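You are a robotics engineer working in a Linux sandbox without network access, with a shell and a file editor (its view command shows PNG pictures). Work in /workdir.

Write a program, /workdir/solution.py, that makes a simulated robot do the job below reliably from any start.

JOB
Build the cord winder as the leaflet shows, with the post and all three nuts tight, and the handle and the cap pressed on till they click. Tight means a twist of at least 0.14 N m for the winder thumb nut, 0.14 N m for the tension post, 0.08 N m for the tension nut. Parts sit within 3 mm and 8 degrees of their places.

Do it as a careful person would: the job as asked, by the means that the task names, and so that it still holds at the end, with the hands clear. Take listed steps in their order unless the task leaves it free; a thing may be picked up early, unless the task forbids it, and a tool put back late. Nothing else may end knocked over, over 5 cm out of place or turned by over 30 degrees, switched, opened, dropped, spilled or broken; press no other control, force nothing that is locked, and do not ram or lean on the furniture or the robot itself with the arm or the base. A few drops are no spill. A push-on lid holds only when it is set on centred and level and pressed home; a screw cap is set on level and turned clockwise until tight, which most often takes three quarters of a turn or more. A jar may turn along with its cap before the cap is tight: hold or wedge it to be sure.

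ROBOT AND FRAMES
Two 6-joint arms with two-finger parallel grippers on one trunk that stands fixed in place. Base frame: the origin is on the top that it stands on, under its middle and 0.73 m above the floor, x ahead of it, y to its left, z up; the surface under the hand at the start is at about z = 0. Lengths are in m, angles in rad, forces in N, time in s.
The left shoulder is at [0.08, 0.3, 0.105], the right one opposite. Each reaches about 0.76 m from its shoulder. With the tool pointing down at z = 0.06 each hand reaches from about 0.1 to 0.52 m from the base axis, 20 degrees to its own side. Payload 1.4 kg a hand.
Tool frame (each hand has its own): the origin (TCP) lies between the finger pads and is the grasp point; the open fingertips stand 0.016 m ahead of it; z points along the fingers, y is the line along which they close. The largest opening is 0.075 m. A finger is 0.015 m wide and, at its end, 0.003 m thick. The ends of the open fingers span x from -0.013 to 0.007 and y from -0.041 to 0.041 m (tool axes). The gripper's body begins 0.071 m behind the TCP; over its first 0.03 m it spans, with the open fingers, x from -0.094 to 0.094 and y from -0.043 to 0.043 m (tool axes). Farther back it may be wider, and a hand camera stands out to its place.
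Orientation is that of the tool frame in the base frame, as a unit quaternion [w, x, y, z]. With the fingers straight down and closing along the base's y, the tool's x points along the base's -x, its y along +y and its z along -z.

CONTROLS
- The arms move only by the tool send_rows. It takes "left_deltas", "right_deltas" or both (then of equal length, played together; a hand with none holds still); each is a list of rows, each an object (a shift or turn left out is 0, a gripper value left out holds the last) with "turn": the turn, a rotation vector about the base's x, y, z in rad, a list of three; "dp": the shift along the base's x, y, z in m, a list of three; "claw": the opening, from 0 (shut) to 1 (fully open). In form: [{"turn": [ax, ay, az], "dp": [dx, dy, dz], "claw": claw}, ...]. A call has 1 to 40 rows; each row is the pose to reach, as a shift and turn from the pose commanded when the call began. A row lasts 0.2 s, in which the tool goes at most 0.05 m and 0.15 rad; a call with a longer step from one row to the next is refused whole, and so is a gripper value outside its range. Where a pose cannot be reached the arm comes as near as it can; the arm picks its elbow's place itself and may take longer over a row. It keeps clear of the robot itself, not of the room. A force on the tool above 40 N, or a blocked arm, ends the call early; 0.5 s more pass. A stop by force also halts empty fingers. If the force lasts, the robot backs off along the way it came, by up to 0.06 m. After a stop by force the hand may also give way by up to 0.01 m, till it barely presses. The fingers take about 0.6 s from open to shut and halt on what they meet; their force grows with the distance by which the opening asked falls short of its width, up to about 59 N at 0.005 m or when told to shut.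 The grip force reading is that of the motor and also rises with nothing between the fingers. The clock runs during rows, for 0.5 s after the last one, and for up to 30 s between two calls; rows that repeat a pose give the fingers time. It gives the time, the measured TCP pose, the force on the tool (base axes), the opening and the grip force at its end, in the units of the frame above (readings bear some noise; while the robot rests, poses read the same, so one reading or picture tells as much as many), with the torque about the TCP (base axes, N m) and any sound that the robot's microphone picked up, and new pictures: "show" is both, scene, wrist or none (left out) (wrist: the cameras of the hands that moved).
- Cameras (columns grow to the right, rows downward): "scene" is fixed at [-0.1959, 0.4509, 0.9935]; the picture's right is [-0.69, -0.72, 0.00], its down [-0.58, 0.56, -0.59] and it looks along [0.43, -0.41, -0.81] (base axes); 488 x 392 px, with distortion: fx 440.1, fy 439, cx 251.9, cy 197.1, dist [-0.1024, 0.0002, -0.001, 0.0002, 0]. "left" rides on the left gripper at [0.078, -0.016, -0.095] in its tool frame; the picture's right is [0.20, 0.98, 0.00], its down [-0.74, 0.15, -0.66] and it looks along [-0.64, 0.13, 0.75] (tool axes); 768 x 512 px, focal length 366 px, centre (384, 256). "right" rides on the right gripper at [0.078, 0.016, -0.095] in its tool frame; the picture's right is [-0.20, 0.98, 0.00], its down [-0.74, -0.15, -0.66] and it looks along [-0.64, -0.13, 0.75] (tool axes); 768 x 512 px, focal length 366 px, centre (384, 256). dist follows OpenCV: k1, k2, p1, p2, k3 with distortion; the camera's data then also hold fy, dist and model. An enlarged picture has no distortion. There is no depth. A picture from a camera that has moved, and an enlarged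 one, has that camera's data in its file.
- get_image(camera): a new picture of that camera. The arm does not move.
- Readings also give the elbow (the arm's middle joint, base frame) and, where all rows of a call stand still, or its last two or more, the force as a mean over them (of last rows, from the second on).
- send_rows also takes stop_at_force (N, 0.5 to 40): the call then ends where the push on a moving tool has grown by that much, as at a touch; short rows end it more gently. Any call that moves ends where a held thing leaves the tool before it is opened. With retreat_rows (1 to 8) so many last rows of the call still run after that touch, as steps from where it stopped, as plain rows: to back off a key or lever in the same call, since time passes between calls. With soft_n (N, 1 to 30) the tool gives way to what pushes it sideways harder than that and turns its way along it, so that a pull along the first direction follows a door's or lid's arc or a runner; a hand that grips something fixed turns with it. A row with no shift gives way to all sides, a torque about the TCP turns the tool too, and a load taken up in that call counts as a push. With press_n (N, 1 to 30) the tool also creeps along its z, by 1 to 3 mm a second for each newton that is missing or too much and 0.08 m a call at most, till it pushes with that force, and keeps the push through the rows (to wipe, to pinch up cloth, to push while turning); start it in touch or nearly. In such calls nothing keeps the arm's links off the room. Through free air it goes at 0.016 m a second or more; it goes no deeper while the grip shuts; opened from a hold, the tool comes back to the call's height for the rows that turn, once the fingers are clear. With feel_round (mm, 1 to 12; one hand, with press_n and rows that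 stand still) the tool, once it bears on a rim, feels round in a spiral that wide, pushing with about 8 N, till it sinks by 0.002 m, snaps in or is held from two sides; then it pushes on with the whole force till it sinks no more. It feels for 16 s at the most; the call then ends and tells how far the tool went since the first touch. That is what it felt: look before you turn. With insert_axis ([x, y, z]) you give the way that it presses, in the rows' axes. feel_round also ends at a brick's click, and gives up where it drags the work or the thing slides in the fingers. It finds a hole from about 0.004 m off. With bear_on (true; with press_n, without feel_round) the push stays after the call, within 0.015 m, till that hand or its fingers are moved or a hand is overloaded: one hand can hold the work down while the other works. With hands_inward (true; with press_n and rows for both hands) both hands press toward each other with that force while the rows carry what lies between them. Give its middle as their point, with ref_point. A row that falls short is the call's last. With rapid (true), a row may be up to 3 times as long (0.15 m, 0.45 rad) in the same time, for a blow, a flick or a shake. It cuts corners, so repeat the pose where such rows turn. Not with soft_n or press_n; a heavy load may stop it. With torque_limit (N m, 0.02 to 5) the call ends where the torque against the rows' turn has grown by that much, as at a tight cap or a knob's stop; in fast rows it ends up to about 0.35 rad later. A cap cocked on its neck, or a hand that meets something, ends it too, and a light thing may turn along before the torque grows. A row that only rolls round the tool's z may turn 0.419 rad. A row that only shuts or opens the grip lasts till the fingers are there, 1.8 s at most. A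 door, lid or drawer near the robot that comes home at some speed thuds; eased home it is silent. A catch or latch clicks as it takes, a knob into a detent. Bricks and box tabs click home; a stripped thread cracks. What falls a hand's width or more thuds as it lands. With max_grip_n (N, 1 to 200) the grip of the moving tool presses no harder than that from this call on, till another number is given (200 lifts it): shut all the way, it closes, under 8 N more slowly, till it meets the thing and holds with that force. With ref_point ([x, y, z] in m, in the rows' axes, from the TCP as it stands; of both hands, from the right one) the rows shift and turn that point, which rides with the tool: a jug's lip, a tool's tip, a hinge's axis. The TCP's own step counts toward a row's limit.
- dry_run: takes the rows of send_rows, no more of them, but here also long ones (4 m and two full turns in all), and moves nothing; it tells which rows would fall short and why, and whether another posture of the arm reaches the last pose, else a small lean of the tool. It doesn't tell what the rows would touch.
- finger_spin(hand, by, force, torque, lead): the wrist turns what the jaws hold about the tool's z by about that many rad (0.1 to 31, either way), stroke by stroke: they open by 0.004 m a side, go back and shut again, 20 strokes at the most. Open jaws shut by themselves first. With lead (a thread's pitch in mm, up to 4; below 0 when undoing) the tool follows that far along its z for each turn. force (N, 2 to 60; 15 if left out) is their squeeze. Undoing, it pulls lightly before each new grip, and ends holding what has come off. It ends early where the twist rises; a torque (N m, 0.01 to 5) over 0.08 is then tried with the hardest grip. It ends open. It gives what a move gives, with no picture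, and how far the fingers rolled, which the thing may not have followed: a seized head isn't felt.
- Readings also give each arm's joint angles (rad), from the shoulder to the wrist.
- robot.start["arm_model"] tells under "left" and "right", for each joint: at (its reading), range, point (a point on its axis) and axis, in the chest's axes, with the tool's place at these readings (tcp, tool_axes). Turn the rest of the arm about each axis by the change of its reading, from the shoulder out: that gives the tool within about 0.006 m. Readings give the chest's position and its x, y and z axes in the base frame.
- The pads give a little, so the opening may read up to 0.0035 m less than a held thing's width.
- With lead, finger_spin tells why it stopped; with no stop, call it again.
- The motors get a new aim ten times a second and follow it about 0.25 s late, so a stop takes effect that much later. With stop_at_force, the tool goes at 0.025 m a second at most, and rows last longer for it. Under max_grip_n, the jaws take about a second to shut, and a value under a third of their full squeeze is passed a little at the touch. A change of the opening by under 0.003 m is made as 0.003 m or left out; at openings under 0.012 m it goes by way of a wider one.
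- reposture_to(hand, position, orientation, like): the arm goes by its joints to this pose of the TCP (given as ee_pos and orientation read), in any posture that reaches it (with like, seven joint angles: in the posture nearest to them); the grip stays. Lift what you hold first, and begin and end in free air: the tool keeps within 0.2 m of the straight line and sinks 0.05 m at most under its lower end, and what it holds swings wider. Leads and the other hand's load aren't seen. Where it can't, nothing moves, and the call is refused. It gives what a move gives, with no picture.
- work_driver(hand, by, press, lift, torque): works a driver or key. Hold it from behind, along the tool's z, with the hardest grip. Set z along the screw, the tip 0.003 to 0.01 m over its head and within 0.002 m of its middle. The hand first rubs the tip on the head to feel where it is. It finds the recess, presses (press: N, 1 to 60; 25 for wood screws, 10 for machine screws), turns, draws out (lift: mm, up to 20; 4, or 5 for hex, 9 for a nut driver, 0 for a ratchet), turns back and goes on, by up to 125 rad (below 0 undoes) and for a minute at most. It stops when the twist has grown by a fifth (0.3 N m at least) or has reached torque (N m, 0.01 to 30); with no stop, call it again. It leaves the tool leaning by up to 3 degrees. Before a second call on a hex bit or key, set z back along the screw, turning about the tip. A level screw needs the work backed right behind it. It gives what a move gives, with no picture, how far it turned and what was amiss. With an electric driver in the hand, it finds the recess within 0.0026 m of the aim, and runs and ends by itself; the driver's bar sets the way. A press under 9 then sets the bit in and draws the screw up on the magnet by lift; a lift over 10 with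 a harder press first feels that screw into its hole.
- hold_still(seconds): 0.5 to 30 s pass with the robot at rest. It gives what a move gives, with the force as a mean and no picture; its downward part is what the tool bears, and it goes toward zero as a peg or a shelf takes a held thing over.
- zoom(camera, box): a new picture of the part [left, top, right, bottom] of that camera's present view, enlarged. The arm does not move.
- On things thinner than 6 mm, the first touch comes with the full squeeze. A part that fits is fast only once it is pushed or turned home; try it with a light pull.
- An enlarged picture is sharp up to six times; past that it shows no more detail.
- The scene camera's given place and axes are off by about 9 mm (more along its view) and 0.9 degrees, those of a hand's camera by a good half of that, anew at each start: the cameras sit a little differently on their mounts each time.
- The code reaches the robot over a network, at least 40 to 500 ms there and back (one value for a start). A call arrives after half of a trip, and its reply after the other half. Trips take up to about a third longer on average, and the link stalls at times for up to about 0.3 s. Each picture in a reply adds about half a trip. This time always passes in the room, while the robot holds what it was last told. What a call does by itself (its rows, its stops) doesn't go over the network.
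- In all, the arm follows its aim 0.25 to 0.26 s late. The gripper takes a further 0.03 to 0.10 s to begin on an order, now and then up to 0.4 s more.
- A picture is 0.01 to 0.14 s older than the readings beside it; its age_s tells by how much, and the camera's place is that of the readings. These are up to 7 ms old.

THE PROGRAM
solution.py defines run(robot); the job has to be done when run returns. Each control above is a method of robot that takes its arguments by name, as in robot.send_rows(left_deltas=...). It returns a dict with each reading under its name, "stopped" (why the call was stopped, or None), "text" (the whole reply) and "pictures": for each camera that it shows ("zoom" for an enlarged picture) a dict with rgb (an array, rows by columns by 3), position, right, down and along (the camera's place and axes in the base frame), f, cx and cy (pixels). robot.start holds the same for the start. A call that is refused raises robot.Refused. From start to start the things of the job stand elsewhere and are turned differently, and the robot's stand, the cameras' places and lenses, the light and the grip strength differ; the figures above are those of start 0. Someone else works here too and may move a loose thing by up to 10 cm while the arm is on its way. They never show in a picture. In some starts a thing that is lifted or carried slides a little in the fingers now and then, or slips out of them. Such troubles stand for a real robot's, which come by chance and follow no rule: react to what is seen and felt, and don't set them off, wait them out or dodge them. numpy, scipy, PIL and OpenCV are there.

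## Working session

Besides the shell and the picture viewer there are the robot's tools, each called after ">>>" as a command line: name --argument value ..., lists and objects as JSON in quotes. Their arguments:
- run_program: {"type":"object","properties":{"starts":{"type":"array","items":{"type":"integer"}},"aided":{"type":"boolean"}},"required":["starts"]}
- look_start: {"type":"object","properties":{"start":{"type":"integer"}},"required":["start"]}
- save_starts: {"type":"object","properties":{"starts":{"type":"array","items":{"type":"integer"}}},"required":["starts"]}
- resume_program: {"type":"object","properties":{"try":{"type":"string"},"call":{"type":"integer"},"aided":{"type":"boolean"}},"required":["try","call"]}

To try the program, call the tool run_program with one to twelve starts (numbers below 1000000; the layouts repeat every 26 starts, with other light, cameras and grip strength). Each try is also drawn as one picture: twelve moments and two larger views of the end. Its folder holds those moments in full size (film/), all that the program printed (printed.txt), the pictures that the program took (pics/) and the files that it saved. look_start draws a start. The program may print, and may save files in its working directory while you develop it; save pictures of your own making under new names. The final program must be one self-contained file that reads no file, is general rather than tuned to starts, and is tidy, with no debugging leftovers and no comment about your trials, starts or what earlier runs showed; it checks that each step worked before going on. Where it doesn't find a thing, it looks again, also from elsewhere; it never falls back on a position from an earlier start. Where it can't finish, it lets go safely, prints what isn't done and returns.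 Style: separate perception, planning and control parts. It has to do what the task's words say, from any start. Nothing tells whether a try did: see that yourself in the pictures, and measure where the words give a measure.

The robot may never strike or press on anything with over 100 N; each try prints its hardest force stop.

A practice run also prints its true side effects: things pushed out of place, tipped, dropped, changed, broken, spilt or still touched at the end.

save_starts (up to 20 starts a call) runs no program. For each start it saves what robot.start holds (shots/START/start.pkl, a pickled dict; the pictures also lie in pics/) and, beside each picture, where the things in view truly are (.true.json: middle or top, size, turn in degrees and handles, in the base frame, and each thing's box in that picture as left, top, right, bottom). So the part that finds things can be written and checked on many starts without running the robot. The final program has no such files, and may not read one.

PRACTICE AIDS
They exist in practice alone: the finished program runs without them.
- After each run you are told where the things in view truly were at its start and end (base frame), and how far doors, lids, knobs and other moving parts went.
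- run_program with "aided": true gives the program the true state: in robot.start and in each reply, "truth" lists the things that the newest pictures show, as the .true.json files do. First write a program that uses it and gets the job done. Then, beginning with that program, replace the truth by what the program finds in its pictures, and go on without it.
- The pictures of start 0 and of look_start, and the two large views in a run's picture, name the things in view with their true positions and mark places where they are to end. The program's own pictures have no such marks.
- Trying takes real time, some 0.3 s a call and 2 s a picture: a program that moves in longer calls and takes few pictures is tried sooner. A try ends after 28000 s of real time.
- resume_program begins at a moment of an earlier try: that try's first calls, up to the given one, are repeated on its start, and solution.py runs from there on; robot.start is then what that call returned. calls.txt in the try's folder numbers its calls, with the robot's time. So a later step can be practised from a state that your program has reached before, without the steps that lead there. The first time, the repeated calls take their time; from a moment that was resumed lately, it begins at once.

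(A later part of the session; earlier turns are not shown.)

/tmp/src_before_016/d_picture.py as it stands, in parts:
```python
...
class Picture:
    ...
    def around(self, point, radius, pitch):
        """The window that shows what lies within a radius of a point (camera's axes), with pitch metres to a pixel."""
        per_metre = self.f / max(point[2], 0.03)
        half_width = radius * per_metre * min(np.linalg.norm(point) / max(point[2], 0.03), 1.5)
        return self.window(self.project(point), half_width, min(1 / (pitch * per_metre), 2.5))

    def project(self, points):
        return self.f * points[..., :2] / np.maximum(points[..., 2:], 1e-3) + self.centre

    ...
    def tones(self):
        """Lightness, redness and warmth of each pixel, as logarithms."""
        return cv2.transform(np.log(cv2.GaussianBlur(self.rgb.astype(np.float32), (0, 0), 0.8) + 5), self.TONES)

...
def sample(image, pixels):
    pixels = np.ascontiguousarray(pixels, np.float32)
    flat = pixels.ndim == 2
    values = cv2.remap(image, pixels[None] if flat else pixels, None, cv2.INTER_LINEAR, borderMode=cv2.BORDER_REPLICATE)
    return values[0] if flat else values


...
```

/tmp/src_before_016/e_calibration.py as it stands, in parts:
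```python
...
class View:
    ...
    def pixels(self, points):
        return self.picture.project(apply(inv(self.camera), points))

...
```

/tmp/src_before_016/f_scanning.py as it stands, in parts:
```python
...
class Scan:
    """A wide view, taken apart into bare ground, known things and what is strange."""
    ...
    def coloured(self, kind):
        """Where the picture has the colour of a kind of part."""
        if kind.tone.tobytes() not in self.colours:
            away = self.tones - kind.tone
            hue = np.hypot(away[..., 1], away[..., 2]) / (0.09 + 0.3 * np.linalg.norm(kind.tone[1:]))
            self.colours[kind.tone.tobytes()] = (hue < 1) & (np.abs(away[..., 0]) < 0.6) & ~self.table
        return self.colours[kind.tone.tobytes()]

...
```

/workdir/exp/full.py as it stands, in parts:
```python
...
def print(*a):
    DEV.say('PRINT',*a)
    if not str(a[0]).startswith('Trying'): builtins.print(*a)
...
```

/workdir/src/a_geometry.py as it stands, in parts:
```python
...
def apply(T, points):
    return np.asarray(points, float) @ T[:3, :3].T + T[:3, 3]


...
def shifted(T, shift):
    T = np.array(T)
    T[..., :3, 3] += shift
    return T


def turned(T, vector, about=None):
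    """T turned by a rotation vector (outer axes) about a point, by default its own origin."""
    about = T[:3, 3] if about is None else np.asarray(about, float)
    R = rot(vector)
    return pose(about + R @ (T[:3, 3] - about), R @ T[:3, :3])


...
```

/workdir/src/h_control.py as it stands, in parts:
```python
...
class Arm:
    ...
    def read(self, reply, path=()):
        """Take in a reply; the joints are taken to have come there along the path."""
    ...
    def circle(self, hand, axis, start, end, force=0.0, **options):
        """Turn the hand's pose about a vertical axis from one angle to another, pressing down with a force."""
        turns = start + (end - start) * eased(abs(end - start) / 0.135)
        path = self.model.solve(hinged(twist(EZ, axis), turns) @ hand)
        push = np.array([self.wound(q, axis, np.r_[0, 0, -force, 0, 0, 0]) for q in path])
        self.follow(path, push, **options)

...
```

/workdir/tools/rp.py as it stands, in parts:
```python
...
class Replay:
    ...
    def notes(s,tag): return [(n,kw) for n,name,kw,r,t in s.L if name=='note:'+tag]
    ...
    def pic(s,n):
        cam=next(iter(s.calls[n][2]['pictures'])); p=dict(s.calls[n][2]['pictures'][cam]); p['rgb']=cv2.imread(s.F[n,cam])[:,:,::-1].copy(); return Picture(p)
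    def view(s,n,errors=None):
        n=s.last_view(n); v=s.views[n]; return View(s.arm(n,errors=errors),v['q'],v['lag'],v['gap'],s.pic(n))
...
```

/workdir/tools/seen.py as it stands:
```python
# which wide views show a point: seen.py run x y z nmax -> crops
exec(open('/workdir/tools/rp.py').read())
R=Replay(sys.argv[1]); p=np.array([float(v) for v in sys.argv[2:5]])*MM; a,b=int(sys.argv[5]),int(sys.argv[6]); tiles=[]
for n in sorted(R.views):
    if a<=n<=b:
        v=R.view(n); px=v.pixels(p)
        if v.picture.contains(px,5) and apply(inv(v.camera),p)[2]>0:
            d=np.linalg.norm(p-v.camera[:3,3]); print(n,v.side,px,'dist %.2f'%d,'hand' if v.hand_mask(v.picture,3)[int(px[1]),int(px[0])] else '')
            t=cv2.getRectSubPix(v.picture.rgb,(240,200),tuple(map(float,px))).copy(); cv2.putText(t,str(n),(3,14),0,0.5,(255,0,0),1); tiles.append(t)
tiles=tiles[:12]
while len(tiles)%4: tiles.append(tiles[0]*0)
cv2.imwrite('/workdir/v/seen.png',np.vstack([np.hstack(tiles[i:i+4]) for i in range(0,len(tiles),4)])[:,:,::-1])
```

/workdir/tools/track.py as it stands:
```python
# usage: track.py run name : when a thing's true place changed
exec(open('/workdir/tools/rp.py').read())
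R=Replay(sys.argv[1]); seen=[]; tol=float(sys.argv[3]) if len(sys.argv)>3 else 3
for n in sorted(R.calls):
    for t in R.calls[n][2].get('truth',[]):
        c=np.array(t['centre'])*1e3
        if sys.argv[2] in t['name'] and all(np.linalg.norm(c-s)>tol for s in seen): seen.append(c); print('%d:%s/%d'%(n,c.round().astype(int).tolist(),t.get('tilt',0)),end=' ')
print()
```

View /workdir/v/seen.png

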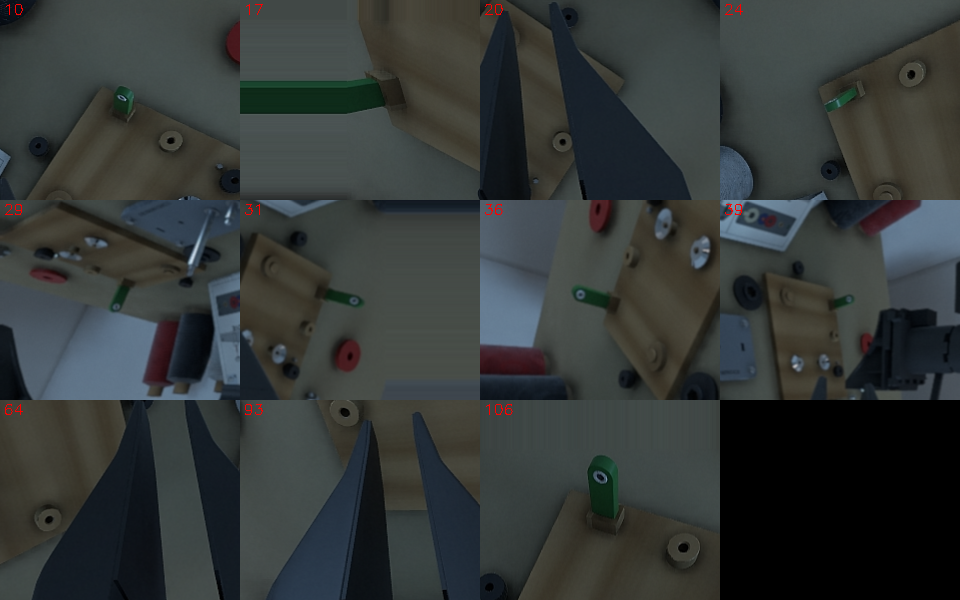

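```bash
cd /workdir && cat > /tmp/d1.py <<'EOF'
exec(open('/workdir/tools/rp.py').read())
np.set_printoptions(precision=2)
R=Replay('014_start0'); v=R.view(106); s=Scan(v); px=v.pixels(np.array([.370,-.472,.04])).astype(int)
print(s.tones[px[1],px[0]],v.picture.rgb[px[1],px[0]],s.coloured(GUIDE)[px[1]-5:px[1]+5,px[0]-5:px[0]+5].mean(),GUIDE.tone)
EOF
python /tmp/d1.py; grep -n "def tones" -A10 src/d_picture.py; awk '$1>=100 && $1<=153' runs/014_start0/log.txt | cut -c1-170 | head -40
```

```text
[-0.95 -0.77  0.09] [11 35 20] 0.3 [-0.54 -0.53  0.03]
58:    def tones(self):
59-        """Lightness, redness and warmth of each pixel, as logarithms."""
60-        return cv2.transform(np.log(cv2.GaussianBlur(self.rgb.astype(np.float32), (0, 0), 0.8) + 5), self.TONES)
61-
62-    @functools.lru_cache(2)
63-    def gradients(self, blur):
64-        """The gradients of brightness and two colour differences along columns and rows, in units of the grain."""
65-        smooth = cv2.GaussianBlur(cv2.transform(self.rgb.astype(np.float32), self.CHANNELS), (0, 0), blur)
66-        dx, dy = (cv2.Sobel(smooth, cv2.CV_32F, *order, scale=1 / 8) for order in ((1, 0), (0, 1)))
67-        grain = np.median(np.abs(dx[::4, ::4]), axis=(0, 1)) * 1.5 + 0.15 / blur
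68-        return dx / grain, dy / grain
 100   riddle [529.8  31.8  12.3] ['wheel', 'nut'] 3718
 100  search 10 ['wheel', 'nut', 'guide'] interest 89.7
 103   reject tension spring [356.7 414.    4.7] tilt 90 sup 0.47 vis 1.00 [1.  1.  0.7] rest
 103   riddle [342.1 408.   14.4] ['wheel'] 471
 103  search 11 ['wheel', 'nut', 'guide'] interest 89.7
 106  search 12 ['wheel', 'nut', 'guide'] interest 76.5
 110   found crank wheel [359.1 392.5  30.9] tilt 0 sup 0.53 vis 1.00 [0.87 0.91 0.08] rest
 110  search 13 ['guide', 'nut'] interest 76.5
 114   riddle [ -7.5 -82.4   7.7] ['nut'] 1915
 114   riddle [   4.5 -460.2    7.7] ['nut'] 264
 114  search 14 ['guide', 'nut'] interest 76.5
 117  search 15 ['guide', 'nut'] interest 65.0
 119  search 16 ['guide', 'nut'] interest 65.0
 122   riddle [-76.7 -13.6   7.7] ['nut'] 2722
 122  search 17 ['guide', 'nut'] interest 65.0
 124  search 18 ['guide', 'nut'] interest 55.0
 127  search 19 ['guide', 'nut'] interest 55.0
 129  search 20 ['guide', 'nut'] interest 55.0
 131  search 21 ['guide', 'nut'] interest 44.2
 135   riddle [ 428.  -395.1    8.2] ['nut'] 588
 135  search 22 ['guide', 'nut'] interest 39.2
 138   found thumb nut [ 431.1 -396.2    9.1] tilt 3 sup 0.69 vis 1.00 [0.8 1.  0. ] rest
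 138  search 23 ['guide'] interest 39.2
 140  search 24 ['guide'] interest 34.0
 143  search 25 ['guide'] interest 28.7
 145  search 26 ['guide'] interest 24.6
 147  search 27 ['guide'] interest 21.3
 149  search 28 ['guide'] interest 19.9
 151  search 29 ['guide'] interest 17.8
 153 surveyed; missing ['cord guide'] 15 cpu 118
 153 STEP reel pinion t 475 cpu 118
```

```bash
cd /workdir && grep "surveyed" runs/014_start*/log.txt | cut -c1-150; python tools/seen.py 014_start8 152 236 5 0 240; grep "cap\|crank" runs/014_start8/log.txt | grep -v " search " | head -20 | cut -c1-200
```

```text
runs/014_start0/log.txt: 153 surveyed; missing ['cord guide'] 15 cpu 118
runs/014_start1/log.txt:  96 surveyed; missing [] 16 cpu 97
runs/014_start2/log.txt:  97 surveyed; missing [] 16 cpu 56
runs/014_start3/log.txt:  89 surveyed; missing [] 16 cpu 70
runs/014_start4/log.txt: 114 surveyed; missing [] 16 cpu 89
runs/014_start6/log.txt:  85 surveyed; missing [] 17 cpu 69
runs/014_start7/log.txt:  87 surveyed; missing [] 16 cpu 59
runs/014_start8/log.txt: 153 surveyed; missing ['idler cap'] 15 cpu 129
runs/014_start9/log.txt:  98 surveyed; missing [] 16 cpu 72
6 right [711.9 251.9] dist 0.57 
8 right [215.9 437.8] dist 0.60 hand
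17 right [349.4 222. ] dist 0.57 hand
23 right [230.7 436.6] dist 0.55 hand
26 right [49.1 46. ] dist 0.51 
29 left [492.2 375.3] dist 0.48 hand
31 left [429.9  17.3] dist 0.26 
33 left [197.2 323.3] dist 0.42 hand
35 left [200.5 440.4] dist 0.47 hand
40 left [560.3 330.5] dist 0.33 
42 left [531.9 355.8] dist 0.38 
46 left [231.8 321.3] dist 0.31 
91 left [467.6 146.5] dist 0.23 
104 right [549.6 326.2] dist 0.35 
119 right [488.9  30.1] dist 0.38 
125 left [377.5 115.7] dist 0.23 
128 left [380.6  99.5] dist 0.23 
141 left [ 45.3 486.8] dist 0.42 
145 left [581.  455.9] dist 0.34 
237 left [476.4  83.7] dist 0.19 
  56   reject crank handle [364.6 218.1  23.4] tilt 90 sup 0.47 vis 0.80 [0.92 0.98 0.33] rest
  92   found crank wheel [142.  197.4  31.1] tilt 0 sup 0.78 vis 1.00 [0.97 1.   0.01] rest
  93   found crank handle [356.3 430.    9.8] tilt 90 sup 0.72 vis 0.81 [0.98 1.   0.15] rest
 120   riddle [157.2 239.2   7.8] ['cap'] 153
 126   reject idler cap [150.4 241.4   6. ] tilt 180 sup 0.66 vis 0.89 [0.68 0.27 0.  ] rest
 126   reject idler cap [151.  241.4   7.2] tilt 11 sup 0.39 vis 0.82 [0.68 0.3  0.  ] lean
 126   riddle [155.7 242.6   8. ] ['cap'] 161
 153 surveyed; missing ['idler cap'] 15 cpu 129
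 235 STEP crank wheel t 564 cpu 139
 238   found idler cap [150.3 240.9   6.5] tilt 0 sup 0.89 vis 0.90 [0.81 0.77 0.  ] rest
 239  inspect crank wheel left [142.  197.4  31.1] 0/z0/0.68/1.00 0/z1/0.52/0.45 131/z0/0.09/-0.73 131/z-0/0.08/-0.78 lead 0.41
 245 PRINT Trying again, as the fingers met something over the crank wheel
 251  inspect crank wheel left [141.  198.   31.9] 0/z0/0.75/1.00 0/z0/0.51/0.43 131/z-0/0.08/-0.55 131/z0/0.11/-0.56 131/z-0/0.07/-0.56 lead 0.38
 256 PRINT Trying again, as the fingers met something over the crank wheel
 262  inspect crank wheel left [141.1 198.1  31.9] 0/z0/0.72/1.00 0/z0/0.54/0.54 lead 0.45
 267 PRINT Trying again, as the fingers met something over the crank wheel
 273  inspect crank wheel left [141.5 197.9  32.2] 0/z0/0.76/1.00 0/z0/0.52/0.46 131/z-0/0.20/-0.29 lead 0.49
 278 PRINT Trying again, as the fingers met something over the crank wheel
 283  inspect crank wheel left [141.1 197.5  32. ] 0/z0/0.72/1.00 0/z0/0.58/0.65 lead 0.45
 305  inspect crank wheel right [159.2 -59.8  31. ] 0/z-0/0.68/1.00 0/z-0/0.55/0.66 131/z-0/0.13/-0.45 131/z0/0.13/-0.46 119/z-1/0.14/-0.48 lead 0.41
```

View /workdir/v/seen.png

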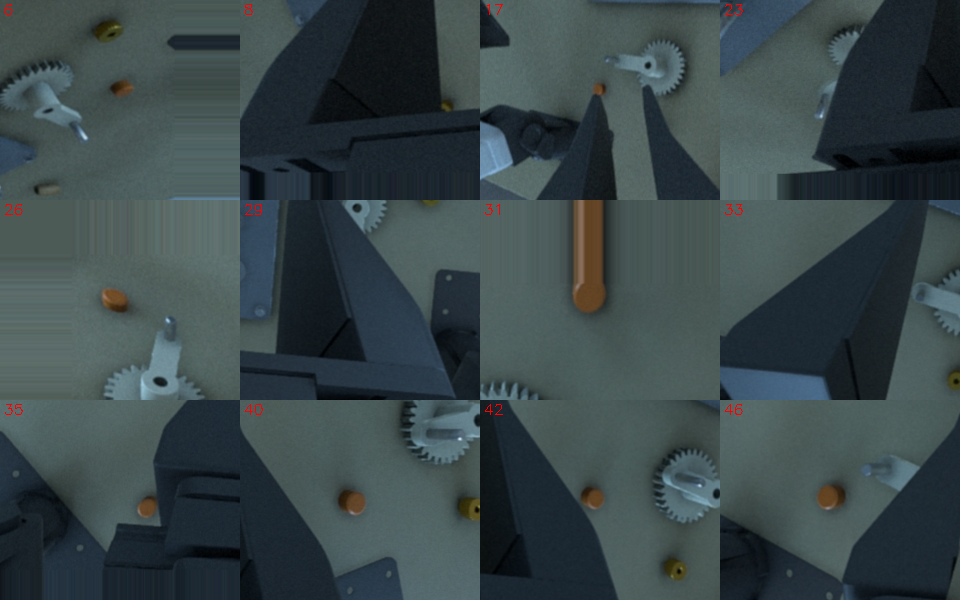

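```bash
cd /workdir && python tools/track.py 014_start2 spring | head; awk '$1>=1015 && $1<=1082' runs/014_start2/log.txt | grep -v "stroke\|twist \|board sup\|colour" | cut -c1-170 | head -40; python tools/seen.py 014_start2 366 -123 20 1000 1130 | tr '\n' ';'
```

```text
0:[410, -155, 21]/0 101:[367, -116, 21]/0 249:[366, -123, 21]/0 
1015   gate 25.6 try 0 droop 1.2 [-0.4 -0.1 27.4] [-0.5 -0.8 19. ] [2.7 1.3 0.6] true z 68 (est 68.7) tilt 177 yaw -44
1017   load sup 0.66 [-0.2 -0.   0.2 -0.1 -2.7 -0. ]
1023  check sup 0.72 vis 0.66 [ 0.24 -0.22 -0.42 -0.29 -0.2  -0.01]
1023 STEP upper tension disc t 1944 cpu 134
1026  inspect tension disc right [ 549.1 -321.7   23.9] 179/z22/0.80/1.00 179/z22/0.78/0.95 8/z12/0.22/-0.13 lead 0.53
1026  plan 2.9 ('right', 164) 
1029   refit sup 0.81 [-0.83  0.38  0.34] doubt 1.7 err 2.4
1032   touch below 8.0 None [ 2.3  1.2 -0.3]
1033   closed gap 26.4 of 28.0 [1.6 0.2 1. ] [ 3.8 -0.3  1.6]
1037   load sup 0.76 [-0.5 -0.1 -0.  -1.2  0.  -0.7]
1037   hover lean 164 gap 26.4 [ 0.12 -0.25 -0.22  0.05 -0.01 -0.07] true z 86 (est 86.8) tilt 2 yaw 1
1042   gate 24.6 try 0 droop 2.5 [-0.2 -0.  26.5] [-0.5 -0.7 20.3] [1.4 0.9 0.3] true z 74 (est 73.9) tilt 1 yaw 0
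1044   load sup 0.73 [-0.1 -0.   0.1 -1.2 -0.1 -2.5]
1050  check sup 0.81 vis 0.89 [-0.59 -0.66  0.65  0.06 -0.24 -0.  ]
1050 STEP tension spring t 1980 cpu 135
1052   gone tension spring [60.5 62.1  9.2]
1052  search 0 ['spring'] interest 76.4
1056  search 1 ['spring'] interest 76.4
1056 PRINT Trying again, as there is no free way for the left arm
1058  search 0 ['spring'] interest 76.4
1061  search 1 ['spring'] interest 76.4
1063  search 2 ['spring'] interest 76.4
1065  search 3 ['spring'] interest 53.6
1069  search 4 ['spring'] interest 53.6
1072   riddle [-95.6 -20.1  10.7] ['spring'] 5186
1073   riddle [279.3  29.2  11.4] ['spring'] 532
1074   riddle [368.  -42.   12.3] ['spring'] 316
1075   riddle [423.3 224.1   7.3] ['spring'] 165
1076   riddle [352.2 -19.5   8.4] ['spring'] 24
1076  search 5 ['spring'] interest 21.5
1079   riddle [  10.1 -110.2   12.3] ['spring'] 6632
1080   riddle [443.1 212.7  12.3] ['spring'] 2351
1080  search 6 ['spring'] interest 12.5
1010 right [393.4  17.7] dist 0.16 ;1016 right [397.9  40.6] dist 0.15 ;1022 right [392.7  36.3] dist 0.16 ;1036 right [482.9  74. ] dist 0.18 ;1043 right [494.6  91.2] dist 0.17 ;1049 right [489.4  75.5] dist 0.18 ;1056 left [280.1 430.1] dist 0.67 hand;1061 left [287.  422.5] dist 0.69 hand;1063 left [284.5 428.1] dist 0.71 hand;1065 left [286.2 434.1] dist 0.71 hand;1069 right [387. 111.] dist 0.21 ;1071 right [527.2 503.4] dist 0.39 hand;1084 left [324.7 482.5] dist 0.73 hand;1086 left [325.5 480.7] dist 0.73 hand;1089 left [304.  485.2] dist 0.74 hand;1092 left [312.1 479.8] dist 0.75 hand;1097 left [437.8 459. ] dist 0.77 hand;1101 left [706.  505.5] dist 0.77 ;1110 right [640.  425.3] dist 0.32 ;1113 right [389.2 289.4] dist 0.29 ;1118 right [380.7 113.4] dist 0.21 ;1124 right [529.5 502.8] dist 0.38 hand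;
```

View /workdir/v/seen.png

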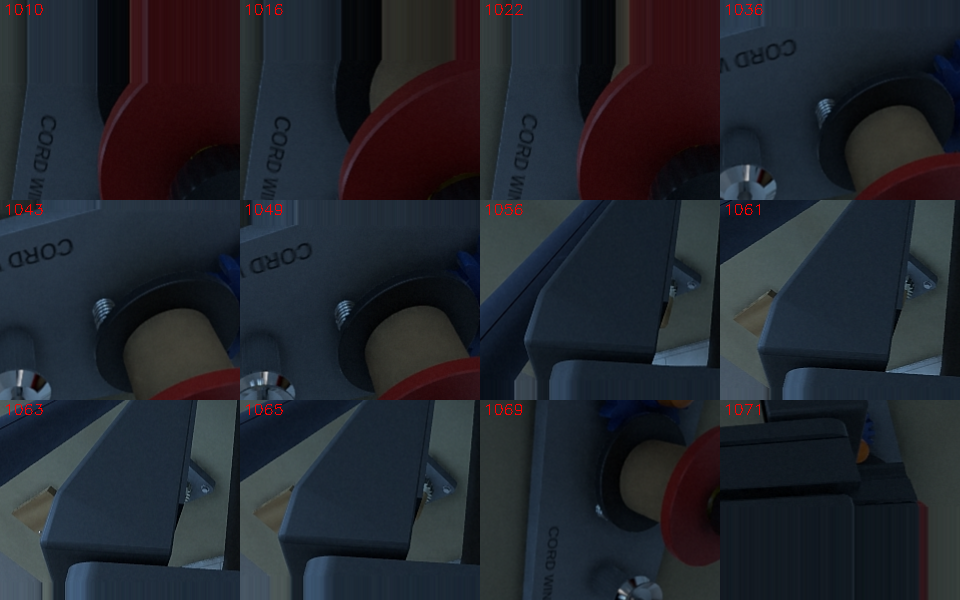

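```bash
cd /workdir && cat > /tmp/d2.py <<'EOF'
exec(open('/workdir/tools/rp.py').read())
tiles=[]
for run in ('014_start1','014_start7','014_start9'):
    R=Replay(run)
    for tag in ('inspect','refit','load','check'):
        for n,kw in R.notes(tag):
            if 'spring' in str(kw.get('kind',''))+str(kw.get('step',''))+str(kw.get('name','')):
                print(run,n,tag,list(kw))
EOF
python /tmp/d2.py | head -40; sed -n 1,21p exp/full.py | cut -c1-330; cat src/b_mesh.py | sed -n '/^class Mesh/,$p'
```

```text
014_start1 934 inspect ['view', 'errors', 'kind', 'pose', 'fit']
014_start1 937 refit ['view', 'errors', 'kind', 'pose', 'fit']
014_start1 947 load ['view', 'errors', 'kind', 'pose', 'fit', 'hand']
014_start1 955 load ['view', 'errors', 'kind', 'pose', 'fit', 'hand']
014_start1 961 check ['view', 'errors', 'kind', 'pose', 'fit', 'step']
014_start7 949 inspect ['view', 'errors', 'kind', 'pose', 'fit']
014_start7 952 refit ['view', 'errors', 'kind', 'pose', 'fit']
014_start7 962 load ['view', 'errors', 'kind', 'pose', 'fit', 'hand']
014_start7 968 load ['view', 'errors', 'kind', 'pose', 'fit', 'hand']
014_start7 974 load ['view', 'errors', 'kind', 'pose', 'fit', 'hand']
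014_start7 980 check ['view', 'errors', 'kind', 'pose', 'fit', 'step']
014_start9 1067 inspect ['view', 'errors', 'kind', 'pose', 'fit']
014_start9 1108 inspect ['view', 'errors', 'kind', 'pose', 'fit']
014_start9 1121 inspect ['view', 'errors', 'kind', 'pose', 'fit']
014_start9 1124 inspect ['view', 'errors', 'kind', 'pose', 'fit']
014_start9 1133 inspect ['view', 'errors', 'kind', 'pose', 'fit']
014_start9 1136 inspect ['view', 'errors', 'kind', 'pose', 'fit']
014_start9 1139 inspect ['view', 'errors', 'kind', 'pose', 'fit']
014_start9 1142 inspect ['view', 'errors', 'kind', 'pose', 'fit']
014_start9 1070 refit ['view', 'errors', 'kind', 'pose', 'fit']
014_start9 1111 refit ['view', 'errors', 'kind', 'pose', 'fit']
014_start9 1127 refit ['view', 'errors', 'kind', 'pose', 'fit']
014_start9 1145 refit ['view', 'errors', 'kind', 'pose', 'fit']
014_start9 1079 load ['view', 'errors', 'kind', 'pose', 'fit', 'hand']
014_start9 1086 load ['view', 'errors', 'kind', 'pose', 'fit', 'hand']
014_start9 1092 check ['view', 'errors', 'kind', 'pose', 'fit', 'step']
014_start9 1095 check ['view', 'errors', 'kind', 'pose', 'fit', 'step']
014_start9 1099 check ['view', 'errors', 'kind', 'pose', 'fit', 'step']
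# development wrapper: logs to log.txt, prints little
import os,time,traceback,builtins,pickle
KN={'crank wheel':CRANK,'idler gear':IDLER,'reel pinion':PINION,'drive flange':DRIVE_FLANGE,'reel core':CORE,'top flange':TOP_FLANGE,'tension disc':DISC,'tension spring':SPRING,'cord guide':GUIDE,'winder thumb nut':THUMB_NUT,'idler cap':CAP,'crank handle':HANDLE,'tension post':POST,'tension nut':TENSION_NUT}
MESHES={n:m for n,m in globals().items() if isinstance(m,Mesh)}
def freeze(things): return [(t.kind.name if t.kind else next(n for n,m in MESHES.items() if m is t.mesh),np.float32(t.pose)) for t in things]
class DEV:
    U6=np.array([1e3]*3+[1/DEG]*3); robot=None; f=None; job=None; pics=0
    def say(*a):
        if DEV.f: builtins.print('%4d'%(DEV.robot._n-1),*[np.round(x,2 if np.abs(x).max()<1 else 1) if isinstance(x,(float,np.floating,np.ndarray)) else x for x in a],file=DEV.f,flush=True)
    def view(rig,v): v.n=DEV.robot._n-1; DEV.robot.note('view',side=v.side,q=v.q,lag=v.lag,gap=v.gap,mount=v.arm.mount,errors=v.arm.errors.copy(),things=freeze(rig.room.things),plate=rig.calibration.plate)
    def note(tag,v,part=None,fit=None,**kw): DEV.robot.note(tag,view=v.n,errors=v.arm.errors.copy(),kind=part and part.kind.name,pose=part and part.pose,fit=fit and (fit.pose,fit.support,fit.visible),**kw)
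    def true(arm,kind,near):
        c=[th for th in arm.reply.get('truth',[]) if KN.get(th['name']) is kind]
        return min(c,key=lambda th:np.linalg.norm(th['centre']-near)) if c else None
    def tz(hold):
        m=apply(hold.pose,hold.kind.mesh.centre); th=DEV.true(hold.arm,hold.kind,m)
        return '' if th is None else 'true z %.0f (est %.1f) tilt %d yaw %d'%(th['centre'][2]*1e3,m[2]*1e3,th['tilt'],th['yaw'])
    def gate(hold,gate,k,e0,e1,droop): DEV.say('  gate %.1f try %d droop %.1f'%(gate*1e3,k,droop*1e3),e0*1e3,e1*1e3,hold.arm.force,DEV.tz(hold))
    def hover(hold,seat,planned): DEV.say('  hover lean %.0f gap %.1f'%(hold.grasp.lean/DEG,hold.arm.gap*1e3),difference(seat,planned)*DEV.U6,DEV.tz(hold))
    def stroke(s,hand,end): DEV.say('  stroke tw %.2f lag %.1f dz %.1f gap %.1f'%(s.arm.twist,(s.angle_of(hand,end)-end)/DEG,(s.arm.hand[2,3]-hand[2,3])*1e3,s.arm.gap*1e3),s.arm.force,DEV.tz(s.hold),s.arm.heard)
    def twisted(s,hand,a): DEV.say('   twist %.2f at %.1f lag %.1f'%(s.arm.twist,a/DEG,(s.angle_of(hand,a)-a)/DEG),s.arm.force,DEV.tz(s.hold),s.arm.heard)
class Mesh:
    """Solids, each a stack of loops in mm, with the edges that can show in a picture."""

    def __init__(self, *solids, crease=38 * DEG):
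        self.solids = solids
        vertices, quads, edges, sides, used = [], [], [], [], 0
        for loops in solids:
            here = used + np.arange(loops.shape[0] * loops.shape[1]).reshape(loops.shape[:2])
            beside, above = np.roll(here, -1, 1), np.roll(here, -1, 0)
            quads.append(np.stack([here, beside, np.roll(beside, -1, 0), above], -1).reshape(-1, 4))
            edges += [np.stack([here, beside], -1), np.stack([above, here], -1)]
            sides += [np.stack([here, np.roll(here, 1, 0)], -1), np.stack([here, np.roll(here, 1, 1)], -1)]
            vertices.append(loops.reshape(-1, 3) * MM)
            used += here.size
        self.vertices, self.quads = np.vstack(vertices), np.vstack(quads)
        corners = self.vertices[self.quads]
        areas = np.cross(corners[:, 2] - corners[:, 0], corners[:, 3] - corners[:, 1])
        self.normals, self.middles = unit(areas), corners.mean(1)
        self.areas = np.linalg.norm(areas, axis=1) / 2
        edges, sides = (np.vstack([a.reshape(-1, 2) for a in group]) for group in (edges, sides))
        real = (self.areas[sides] > 1e-11).all(1)
        self.edges, self.sides = edges[real], sides[real]
        self.sharp = np.einsum("ij,ij->i", *self.normals[self.sides.T]) < np.cos(crease)
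        self.centre = (self.vertices.min(0) + self.vertices.max(0)) / 2
        self.size = np.linalg.norm(self.vertices - self.centre, axis=1).max()
        self.blocks = [block for loops in solids for block in blocks_of(loops)]

    def distance(self, points):
        """Roughly how far points are from the mesh, below zero inside; bores count as filled."""
        nearest = np.inf
        for block in self.blocks:
            x, y, z = (np.abs(points - block[:3]) - block[3:6] + [block[6], block[6], 0]).T
            side = np.hypot(np.maximum(x, 0), np.maximum(y, 0)) + np.minimum(np.maximum(x, y), 0) - block[6]
            outside = np.hypot(np.maximum(side, 0), np.maximum(z, 0))
            nearest = np.minimum(nearest, outside + np.minimum(np.maximum(side, z), 0))
        return nearest

    def centre_of_mass(self):
        volumes = self.areas * np.einsum("ij,ij->i", self.normals, self.middles)
        return 0.75 * volumes @ self.middles / volumes.sum()

    def resting_normals(self):
        """The outward normals of the faces of the convex hull on which the mesh can lie, the lowest way first."""
        faces, centre = ConvexHull(self.vertices).equations, self.centre_of_mass()
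        heights = -(faces[:, :3] @ centre + faces[:, 3])
        feet = centre + heights[:, None] * faces[:, :3]
        stable = (feet @ faces[:, :3].T + faces[:, 3]).max(1) < 0.1 * MM
        return faces[stable, :3][np.argsort(heights[stable])]

    def facing(self, eye):
        return (np.einsum("ij,ij->i", self.normals, eye - self.middles) > 0) & (self.areas > 1e-11)

    def reach_of_rays(self, eye, points):
        """How far along each ray from the eye to a point the mesh is met, as a share of the way."""
        rays = points - eye
        share = np.full(len(points), np.inf)
        near = np.linalg.norm(np.cross(unit(rays), self.centre - eye), axis=1) < self.size
        if near.any():
            quads = self.quads[self.facing(eye)]
            a, b, c = (self.vertices[np.vstack([quads[:, :3], quads[:, [0, 2, 3]]])] - eye).transpose(1, 0, 2)
            volume = np.einsum("ij,ij->i", a, np.cross(b, c))
            solid = np.abs(volume) > 1e-13
            weights = [(rays[near] @ (np.cross(p, q)[solid] / volume[solid, None]).T)
                       for p, q in ((b, c), (c, a), (a, b))]
            inside = (weights[0] >= 0) & (weights[1] >= 0) & (weights[2] >= 0)
            share[near] = 1 / np.maximum((sum(weights) * inside).max(1, initial=0), 1e-9)
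        return share

    def hides(self, eye, points, slack=0.6 * MM):
        return self.reach_of_rays(eye, points) < 1 - slack / np.linalg.norm(points - eye, axis=1)

    def edge_points(self, eye, count):
        """Evenly spread points on the creases and contours that face the eye.

        Gives the points, the edges' directions (the front face lies to their left), and the angle between points."""
        front = self.facing(eye)[self.sides]
        contour = front[:, 0] != front[:, 1]
        chosen = np.flatnonzero(contour | (self.sharp & front[:, 0]))
        ends = np.where(front[chosen, :1], self.edges[chosen], self.edges[chosen, ::-1])
        a, b = self.vertices[ends.T]
        lengths = np.linalg.norm(unit(b - eye) - unit(a - eye), axis=1)
        total = np.cumsum(lengths)
        marks = (np.arange(count) + 0.5) * total[-1] / count
        index = np.searchsorted(total, marks)
        along = 1 - (total[index] - marks) / lengths[index]
        self.last_samples = ends[index], along
        return a[index] + (b - a)[index] * along[:, None], unit(b - a)[index], total[-1] / count
```

```bash
cd /workdir && sed -n '/^class Fit/,$p' src/d_picture.py; sed -n '/^def lathe/,/^def cyl/p' src/b_mesh.py
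```

```text
class Fit:
    """A mesh's pose in the camera's axes, with the information that the picture gave.

    support: the share of its edges that were found; visible: the share of them that is in view.
    evidence: the length of the edges found, less that of the edges missed, by which rival fits are compared."""

    def __init__(self, T, information, support, visible, length):
        self.pose, self.information, self.support, self.visible = T, information, support, visible
        self.evidence = (support - 0.33) * length


def fit_edges(picture, mesh, T, prior, spread, others=(), reaches=(10, 6, 4, 2.5, 2), count=400):
    """Refine the pose T. The prior pose holds with the covariance spread (of a step of six numbers)."""
    firmness = np.linalg.inv(spread)
    edges = None
    for turn, reach in enumerate(reaches):
        if turn % 2 == 0:
            edges = Edges(picture, mesh, T, others, count)
        if len(edges) < 8:
            return Fit(T, np.zeros((6, 6)), 0.0, 0.0, 0.0)
        offsets, sureness, normals = edges.search(T, reach)
        J = edges.jacobian(T, normals)
        scale, away, step = max(0.3 * reach, 0.6), difference(T, prior), np.zeros(6)
        worth = min(1.0, 40 / len(edges)) / scale ** 2
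        for _ in range(5):
            agreement = sureness / (1 + ((offsets - J @ step) / scale) ** 2) ** 1.5
            information = (J.T * agreement) @ J * worth
            step = np.linalg.solve(information + firmness, J.T @ (agreement * offsets) * worth - firmness @ away)
        T = nudged(T, step)
    support = (sureness * (np.abs(offsets - J @ step) < 1.2)).mean()
    return Fit(T, information, support, len(edges) / edges.unhidden, edges.length)


def slide_search(picture, mesh, T, radius, others=(), count=160):
    """Slide the mesh's edges over the picture by up to radius pixels. Gives the best score and its pose."""
    edges = Edges(picture, mesh, T, others, count)
    if len(edges) < 12:
        return 0.0, T
    pixels, normals = edges.drawn(T)
    maps, side = picture.edge_maps(), 2 * radius + 1
    score = np.zeros((side, side), np.float32)
    for (u, v), k in zip(np.round(pixels).astype(int) - radius, direction_bins(normals)):
        patch = maps[k][max(v, 0):v + side, max(u, 0):u + side]
        score[max(-v, 0):, max(-u, 0):][:patch.shape[0], :patch.shape[1]] += patch
    _, best, _, place = cv2.minMaxLoc(score)
    middle = apply(T, mesh.centre)
    aim = picture.rays(picture.project(middle) + np.array(place) - radius)
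    return best / len(edges), turned(T, swing_between(middle, aim), about=np.zeros(3))
def lathe(profile, count=32, centre=(0, 0)):
    """A solid of revolution. Its (radius, z) profile runs outward along the bottom, up, and back in."""
    evened = 2 / (1 + np.cos(np.pi / count)) if count > 6 else 1
    return np.array([ring(np.asarray(r) * evened, z, count, centre) for r, z in profile])


def cylinder(radius, bottom, top, count=24, centre=(0, 0)):
```

```bash
cd /workdir && sed -n '/^class Edges/,/^class Fit/p' src/d_picture.py; sed -n '/^def blocks_of/,/^class Mesh/p' src/b_mesh.py; cat > /tmp/d2.py <<'EOF'
exec(open('/workdir/tools/rp.py').read())
tiles=[]
for run,ns in (('014_start1',(934,937,947,961)),('014_start7',(949,952,962,980)),('014_start9',(1067,1070,1079,1108,1121,1136,1145))):
    R=Replay(run); N={n:kw for tag in ('inspect','refit','load','check') for n,kw in R.notes(tag)}
    for n in ns:
        T=N[n]['fit'][0]; w=R.pic(n).around(apply(T,SPRING.mesh.centre),13*MM,0.11*MM)
        t=cv2.resize(w.rgb,(236,236)); t=np.clip(t*(110/np.median(t)),0,255).astype(np.uint8); cv2.putText(t,run[-1]+'/'+str(n),(3,14),0,0.5,(255,0,0),1); tiles.append(t)
cv2.imwrite('/workdir/v/seen.png',np.vstack([np.hstack(tiles[i:i+5]) for i in range(0,len(tiles),5)])[:,:,::-1])
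EOF
python /tmp/d2.py
```

```text
class Edges:
    """The edge points of a mesh that a picture should show; poses are in the camera's axes."""

    def __init__(self, picture, mesh, T, others=(), count=400):
        eye = inv(T)[:3, 3]
        points, directions, spacing = mesh.edge_points(eye, count)
        seen = apply(T, points)
        keep = ~mesh.hides(eye, points)
        self.unhidden = max(keep.sum(), 1)
        keep &= (seen[:, 2] > 0.02) & picture.contains(picture.project(seen), 3)
        for other, place in others:
            back = inv(place)
            keep[keep] = ~other.hides(back[:3, 3], apply(back, seen[keep]))
        self.keep = keep
        self.picture, self.mesh = picture, mesh
        self.points, self.directions, self.length = points[keep], directions[keep], spacing * keep.sum()

    def __len__(self):
        return len(self.points)

    def drawn(self, T):
        """Pixels, and normals that point away from the front face."""
        seen = apply(T, self.points)
        pixels = self.picture.project(seen)
        tangent = unit(self.picture.project(seen + 1e-4 * self.directions @ T[:3, :3].T) - pixels)
        return pixels, np.c_[-tangent[:, 1], tangent[:, 0]]

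    def jacobian(self, T, normals):
        """How each point moves along its normal with a step of the pose."""
        seen = apply(T, self.points)
        pull = np.c_[normals, -np.einsum("ij,ij->i", normals, seen[:, :2]) / seen[:, 2]] * self.picture.f / seen[:, 2:]
        return np.hstack([pull, np.cross(seen - T[:3, 3], pull)])

    def search(self, T, reach):
        """For each point the offset to the likeliest edge along its normal, and how sure that edge is."""
        pixels, normals = self.drawn(T)
        blur = 1.0 if reach < 7 else 1.6
        spacing = max(0.5, reach / 16)
        steps = np.arange(-reach - spacing, reach + 1.5 * spacing, spacing)
        strength = self.picture.edge_strength(pixels[:, None] + steps[:, None] * normals[:, None], normals, blur)
        before, middle, after = strength[:, :-2], strength[:, 1:-1], strength[:, 2:]
        merit = (middle > before) * (middle >= after) * np.log1p((middle / 3) ** 2) * np.exp(-1.5 * (steps[1:-1] / reach) ** 2)
        rows, best = np.arange(len(pixels)), merit.argmax(1)
        before, middle, after = before[rows, best], middle[rows, best], after[rows, best]
        offsets = steps[1 + best] + spacing * np.clip(0.5 * (after - before) / np.maximum(2 * middle - before - after, 1e-6), -0.5, 0.5)
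        sureness = (merit[rows, best] > 0) * middle ** 3 / (middle ** 3 + 4 ** 3)
        return offsets, sureness, normals


class Fit:
def blocks_of(loops):
    """Upright boxes with rounded corners that hold a solid, each as its middle, half sizes and corner radius."""
    level = np.ptp(loops[..., 2], axis=1).max() < 1e-6
    slabs = [loops[i:i + 2] for i in range(len(loops) - 1) if loops[i + 1, 0, 2] > loops[i, 0, 2]] if level else [loops]
    for slab in slabs:
        low, high = slab.min((0, 1)), slab.max((0, 1))
        middle, half = (low + high) / 2, (high - low) / 2
        is_round = np.linalg.norm(slab[..., :2] - middle[:2], axis=-1).max() < 1.05 * half[:2].max()
        yield np.r_[middle, half, half[:2].min() if is_round else 0] * MM


def gear_outline(teeth, pitch_radius):
    """Teeth given by their half widths at three radii, the first tooth along x."""
    flank = np.array([(pitch_radius + rise, half) for rise, half in TOOTH])
    tooth = np.vstack([flank * [1, -1], flank[::-1]])
    return np.vstack([tooth @ rot(EZ * k * 2 * np.pi / teeth)[:2, :2].T for k in range(teeth)])


class Mesh:
```

View /workdir/v/seen.png

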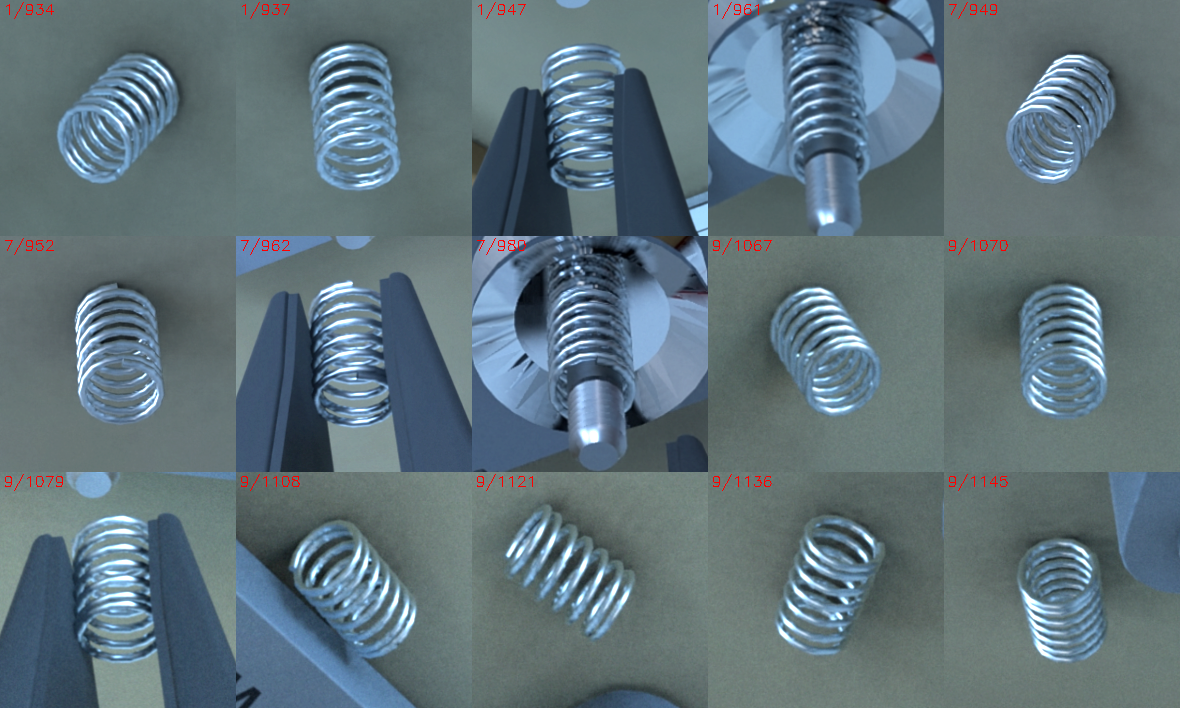

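```bash
cd /workdir && sed -n '/^class Picture/,/^class Edges/p' src/d_picture.py
```

```text
class Picture:
    """A pinhole picture with its colour gradients."""

    CHANNELS = np.array([[0.33, 0.34, 0.33], [1.0, -1.0, 0.0], [0.4, 0.4, -0.8]], np.float32)
    TONES = np.array([[0.33, 0.34, 0.33], [1.0, -1.0, 0.0], [0.5, 0.5, -1.0]], np.float32)

    def __init__(self, data):
        self.rgb = data["rgb"]
        self.height, self.width = self.rgb.shape[:2]
        self.f, self.centre = data["f"], np.array([data["cx"], data["cy"]]) - 0.5
        axes = np.array([data["right"], data["down"], data["along"]]).T
        self.read_pose = pose(data["position"], Rotation.from_matrix(axes).as_matrix())
        self.bounds = np.array([[0.0, 0.0], [self.width - 1, self.height - 1]])

    def window(self, middle, half_width, scale):
        """A square cut-out, rescaled; what lies outside the picture repeats its border."""
        part = copy.copy(self)
        side = int(2 * half_width * scale) + 1
        corner = np.asarray(middle) - half_width
        source = self.rgb if scale > 0.7 else cv2.GaussianBlur(self.rgb, (0, 0), 0.4 / scale)
        part.rgb = cv2.warpAffine(source, np.c_[np.eye(2), -corner] * scale, (side, side), borderMode=cv2.BORDER_REPLICATE)
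        part.height = part.width = side
        part.f, part.centre = self.f * scale, (self.centre - corner) * scale
        part.bounds = np.clip((self.bounds - corner) * scale, 0, side - 1)
        return part

    def around(self, point, radius, pitch):
        """The window that shows what lies within a radius of a point (camera's axes), with pitch metres to a pixel."""
        per_metre = self.f / max(point[2], 0.03)
        half_width = radius * per_metre * min(np.linalg.norm(point) / max(point[2], 0.03), 1.5)
        return self.window(self.project(point), half_width, min(1 / (pitch * per_metre), 2.5))

    def project(self, points):
        return self.f * points[..., :2] / np.maximum(points[..., 2:], 1e-3) + self.centre

    def rays(self, pixels):
        flat = (np.asarray(pixels, float) - self.centre) / self.f
        return np.concatenate([flat, np.ones_like(flat[..., :1])], -1)

    def contains(self, pixels, border=0):
        return ((pixels >= self.bounds[0] + border) & (pixels <= self.bounds[1] - border)).all(-1)

    def paint(self, mask, mesh, T):
        """Fill in the mesh's outline."""
        seen = apply(T, mesh.vertices)
        quads = mesh.quads[mesh.facing(inv(T)[:3, 3])]
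        corners = np.round(np.clip(self.project(seen), -2e4, 2e4) * 4).astype(np.int32)
        for quad in quads[(seen[quads, 2] > 0.005).all(1)]:
            cv2.fillConvexPoly(mask, corners[quad], 1, shift=2)
        return mask

    def tones(self):
        """Lightness, redness and warmth of each pixel, as logarithms."""
        return cv2.transform(np.log(cv2.GaussianBlur(self.rgb.astype(np.float32), (0, 0), 0.8) + 5), self.TONES)

    @functools.lru_cache(2)
    def gradients(self, blur):
        """The gradients of brightness and two colour differences along columns and rows, in units of the grain."""
        smooth = cv2.GaussianBlur(cv2.transform(self.rgb.astype(np.float32), self.CHANNELS), (0, 0), blur)
        dx, dy = (cv2.Sobel(smooth, cv2.CV_32F, *order, scale=1 / 8) for order in ((1, 0), (0, 1)))
        grain = np.median(np.abs(dx[::4, ::4]), axis=(0, 1)) * 1.5 + 0.15 / blur
        return dx / grain, dy / grain

    @functools.lru_cache(1)
    def edge_maps(self):
        """For eight directions of the normal, how surely each pixel lies on such an edge."""
        dx, dy = self.gradients(1.0)
        xx, xy, yy = (np.einsum("ijk,ijk->ij", a, b) for a, b in ((dx, dx), (dx, dy), (dy, dy)))
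        sure = 1 / (xx + yy + 25) / (xx + yy + 1e-6)
        return [sure * np.maximum((xx - yy) * np.float32(np.cos(a)) + 2 * xy * np.float32(np.sin(a)), 0) ** 2 for a in full_circle(8)]

    def edge_strength(self, pixels, normals, blur):
        """How strong an edge with the given normal is at each of the pixels (rows: normals)."""
        dx, dy = (sample(g, pixels) for g in self.gradients(blur))
        nx, ny = normals.astype(np.float32).T[:, :, None, None]
        across = np.sqrt(((dx * nx + dy * ny) ** 2).sum(-1))
        along = np.sqrt(((dx * ny - dy * nx) ** 2).sum(-1))
        return np.maximum(across - along, 0)


def sample(image, pixels):
    pixels = np.ascontiguousarray(pixels, np.float32)
    flat = pixels.ndim == 2
    values = cv2.remap(image, pixels[None] if flat else pixels, None, cv2.INTER_LINEAR, borderMode=cv2.BORDER_REPLICATE)
    return values[0] if flat else values


def direction_bins(normals):
    return np.round(azimuth(normals) * 8 / np.pi).astype(int) % 8


class Edges:
```

```bash
cd /workdir && cat > tools/helix0.py <<'EOF'
exec(open('/workdir/tools/rp.py').read())
from scipy.optimize import minimize
np.set_printoptions(precision=2)
tiles=[]
def helix(R,L,N,ph,hand=1,n=260):
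    s=np.linspace(-.5,.5,n); a=hand*2*np.pi*N*s+ph
    return np.c_[R*np.cos(a),R*np.sin(a),6.7+L*s]*MM
for run,ns in (('014_start1',(934,937,947)),('014_start7',(949,952,962)),('014_start9',(1067,1070))):
    R=Replay(run); N={n:kw for tag in ('inspect','refit','load','check') for n,kw in R.notes(tag)}
    for n in ns:
        T=N[n]['fit'][0]; w=R.pic(n).around(apply(T,SPRING.mesh.centre),11*MM,0.07*MM)
        b=np.log(w.rgb[...,2].astype(np.float32)+5); D=np.tanh((cv2.GaussianBlur(b,(0,0),3.5)-cv2.GaussianBlur(b,(0,0),12))/0.15)
        c=apply(T,SPRING.mesh.centre)
        def P(x,hand): return w.project(apply(shifted(turned(T,np.r_[x[2:5]]*0.1,c),np.r_[x[:2],0]*MM),helix(x[5],x[6],x[7],x[8],hand)))
        f=lambda x,hand:-sample(D,P(x,hand)).mean()
        res=[]
        for hand in (1,-1):
            c0=[(f(np.r_[dx,dy,0,0,0,4.15,L,Nn,ph],hand),np.r_[dx,dy,0,0,0,4.15,L,Nn,ph]) for dx in (-.5,0,.5) for dy in(-.5,0,.5) for L in (12,12.6,13.2) for Nn in (5.5,6,6.5,7,7.5) for ph in np.arange(0,6.2,0.6)]
            c0.sort(key=lambda t:t[0]); res+=[(minimize(f,x,args=(hand,),method='Powell',options=dict(xtol=1e-2,direc=np.eye(9)*0.1)),hand) for _,x in c0[:5]]
        r,hand=min(res,key=lambda t:t[0].fun); print(run,n,'hand',hand,'%.2f'%r.fun,r.x,'other hand %.2f'%min(t[0].fun for t in res if t[1]!=hand))
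        t=np.clip(w.rgb*(110/np.median(w.rgb)),0,255).astype(np.uint8); p=P(r.x,hand)
        for u in p: cv2.circle(t,tuple(u.round().astype(int).tolist()),1,(255,0,0),-1)
        for u in p[[0,-1]]: cv2.circle(t,tuple(u.round().astype(int).tolist()),4,(255,255,0),1)
        tiles.append(cv2.resize(t,(320,320)))
cv2.imwrite('/workdir/v/seen.png',np.vstack([np.hstack(tiles[i:i+4]) for i in range(0,len(tiles),4)])[:,:,::-1])
EOF
python tools/helix0.py
```

```text
014_start1 934 hand 1 -0.61 [-0.35  0.34  0.11  0.3  -0.01  4.43 12.19  5.49  1.22] other hand -0.55
014_start1 937 hand 1 -0.62 [-0.06  0.09  0.64  0.4   0.07  4.41 12.37  5.56  5.57] other hand -0.60
014_start1 947 hand 1 -0.25 [ 0.68 -0.03  0.15 -0.54 -0.21  4.6  11.67  5.39  0.6 ] other hand -0.25
014_start7 949 hand 1 -0.64 [ 0.1  -0.3   0.96  0.06  0.73  4.4  11.23  5.17  3.83] other hand -0.63
014_start7 952 hand 1 -0.71 [-0.12 -0.42  0.9   0.5  -0.44  4.41 11.32  5.26  3.04] other hand -0.66
014_start7 962 hand -1 -0.31 [-0.28 -0.57 -2.14 -0.26  0.11  3.66 16.71  5.51  2.22] other hand -0.26
014_start9 1067 hand 1 -0.58 [-0.22 -0.39 -0.    0.2  -0.19  4.31 13.65  5.99  2.39] other hand -0.52
014_start9 1070 hand 1 -0.63 [ 0.08 -0.59  0.3  -0.14 -0.01  4.35 12.7   5.73  1.69] other hand -0.58
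```

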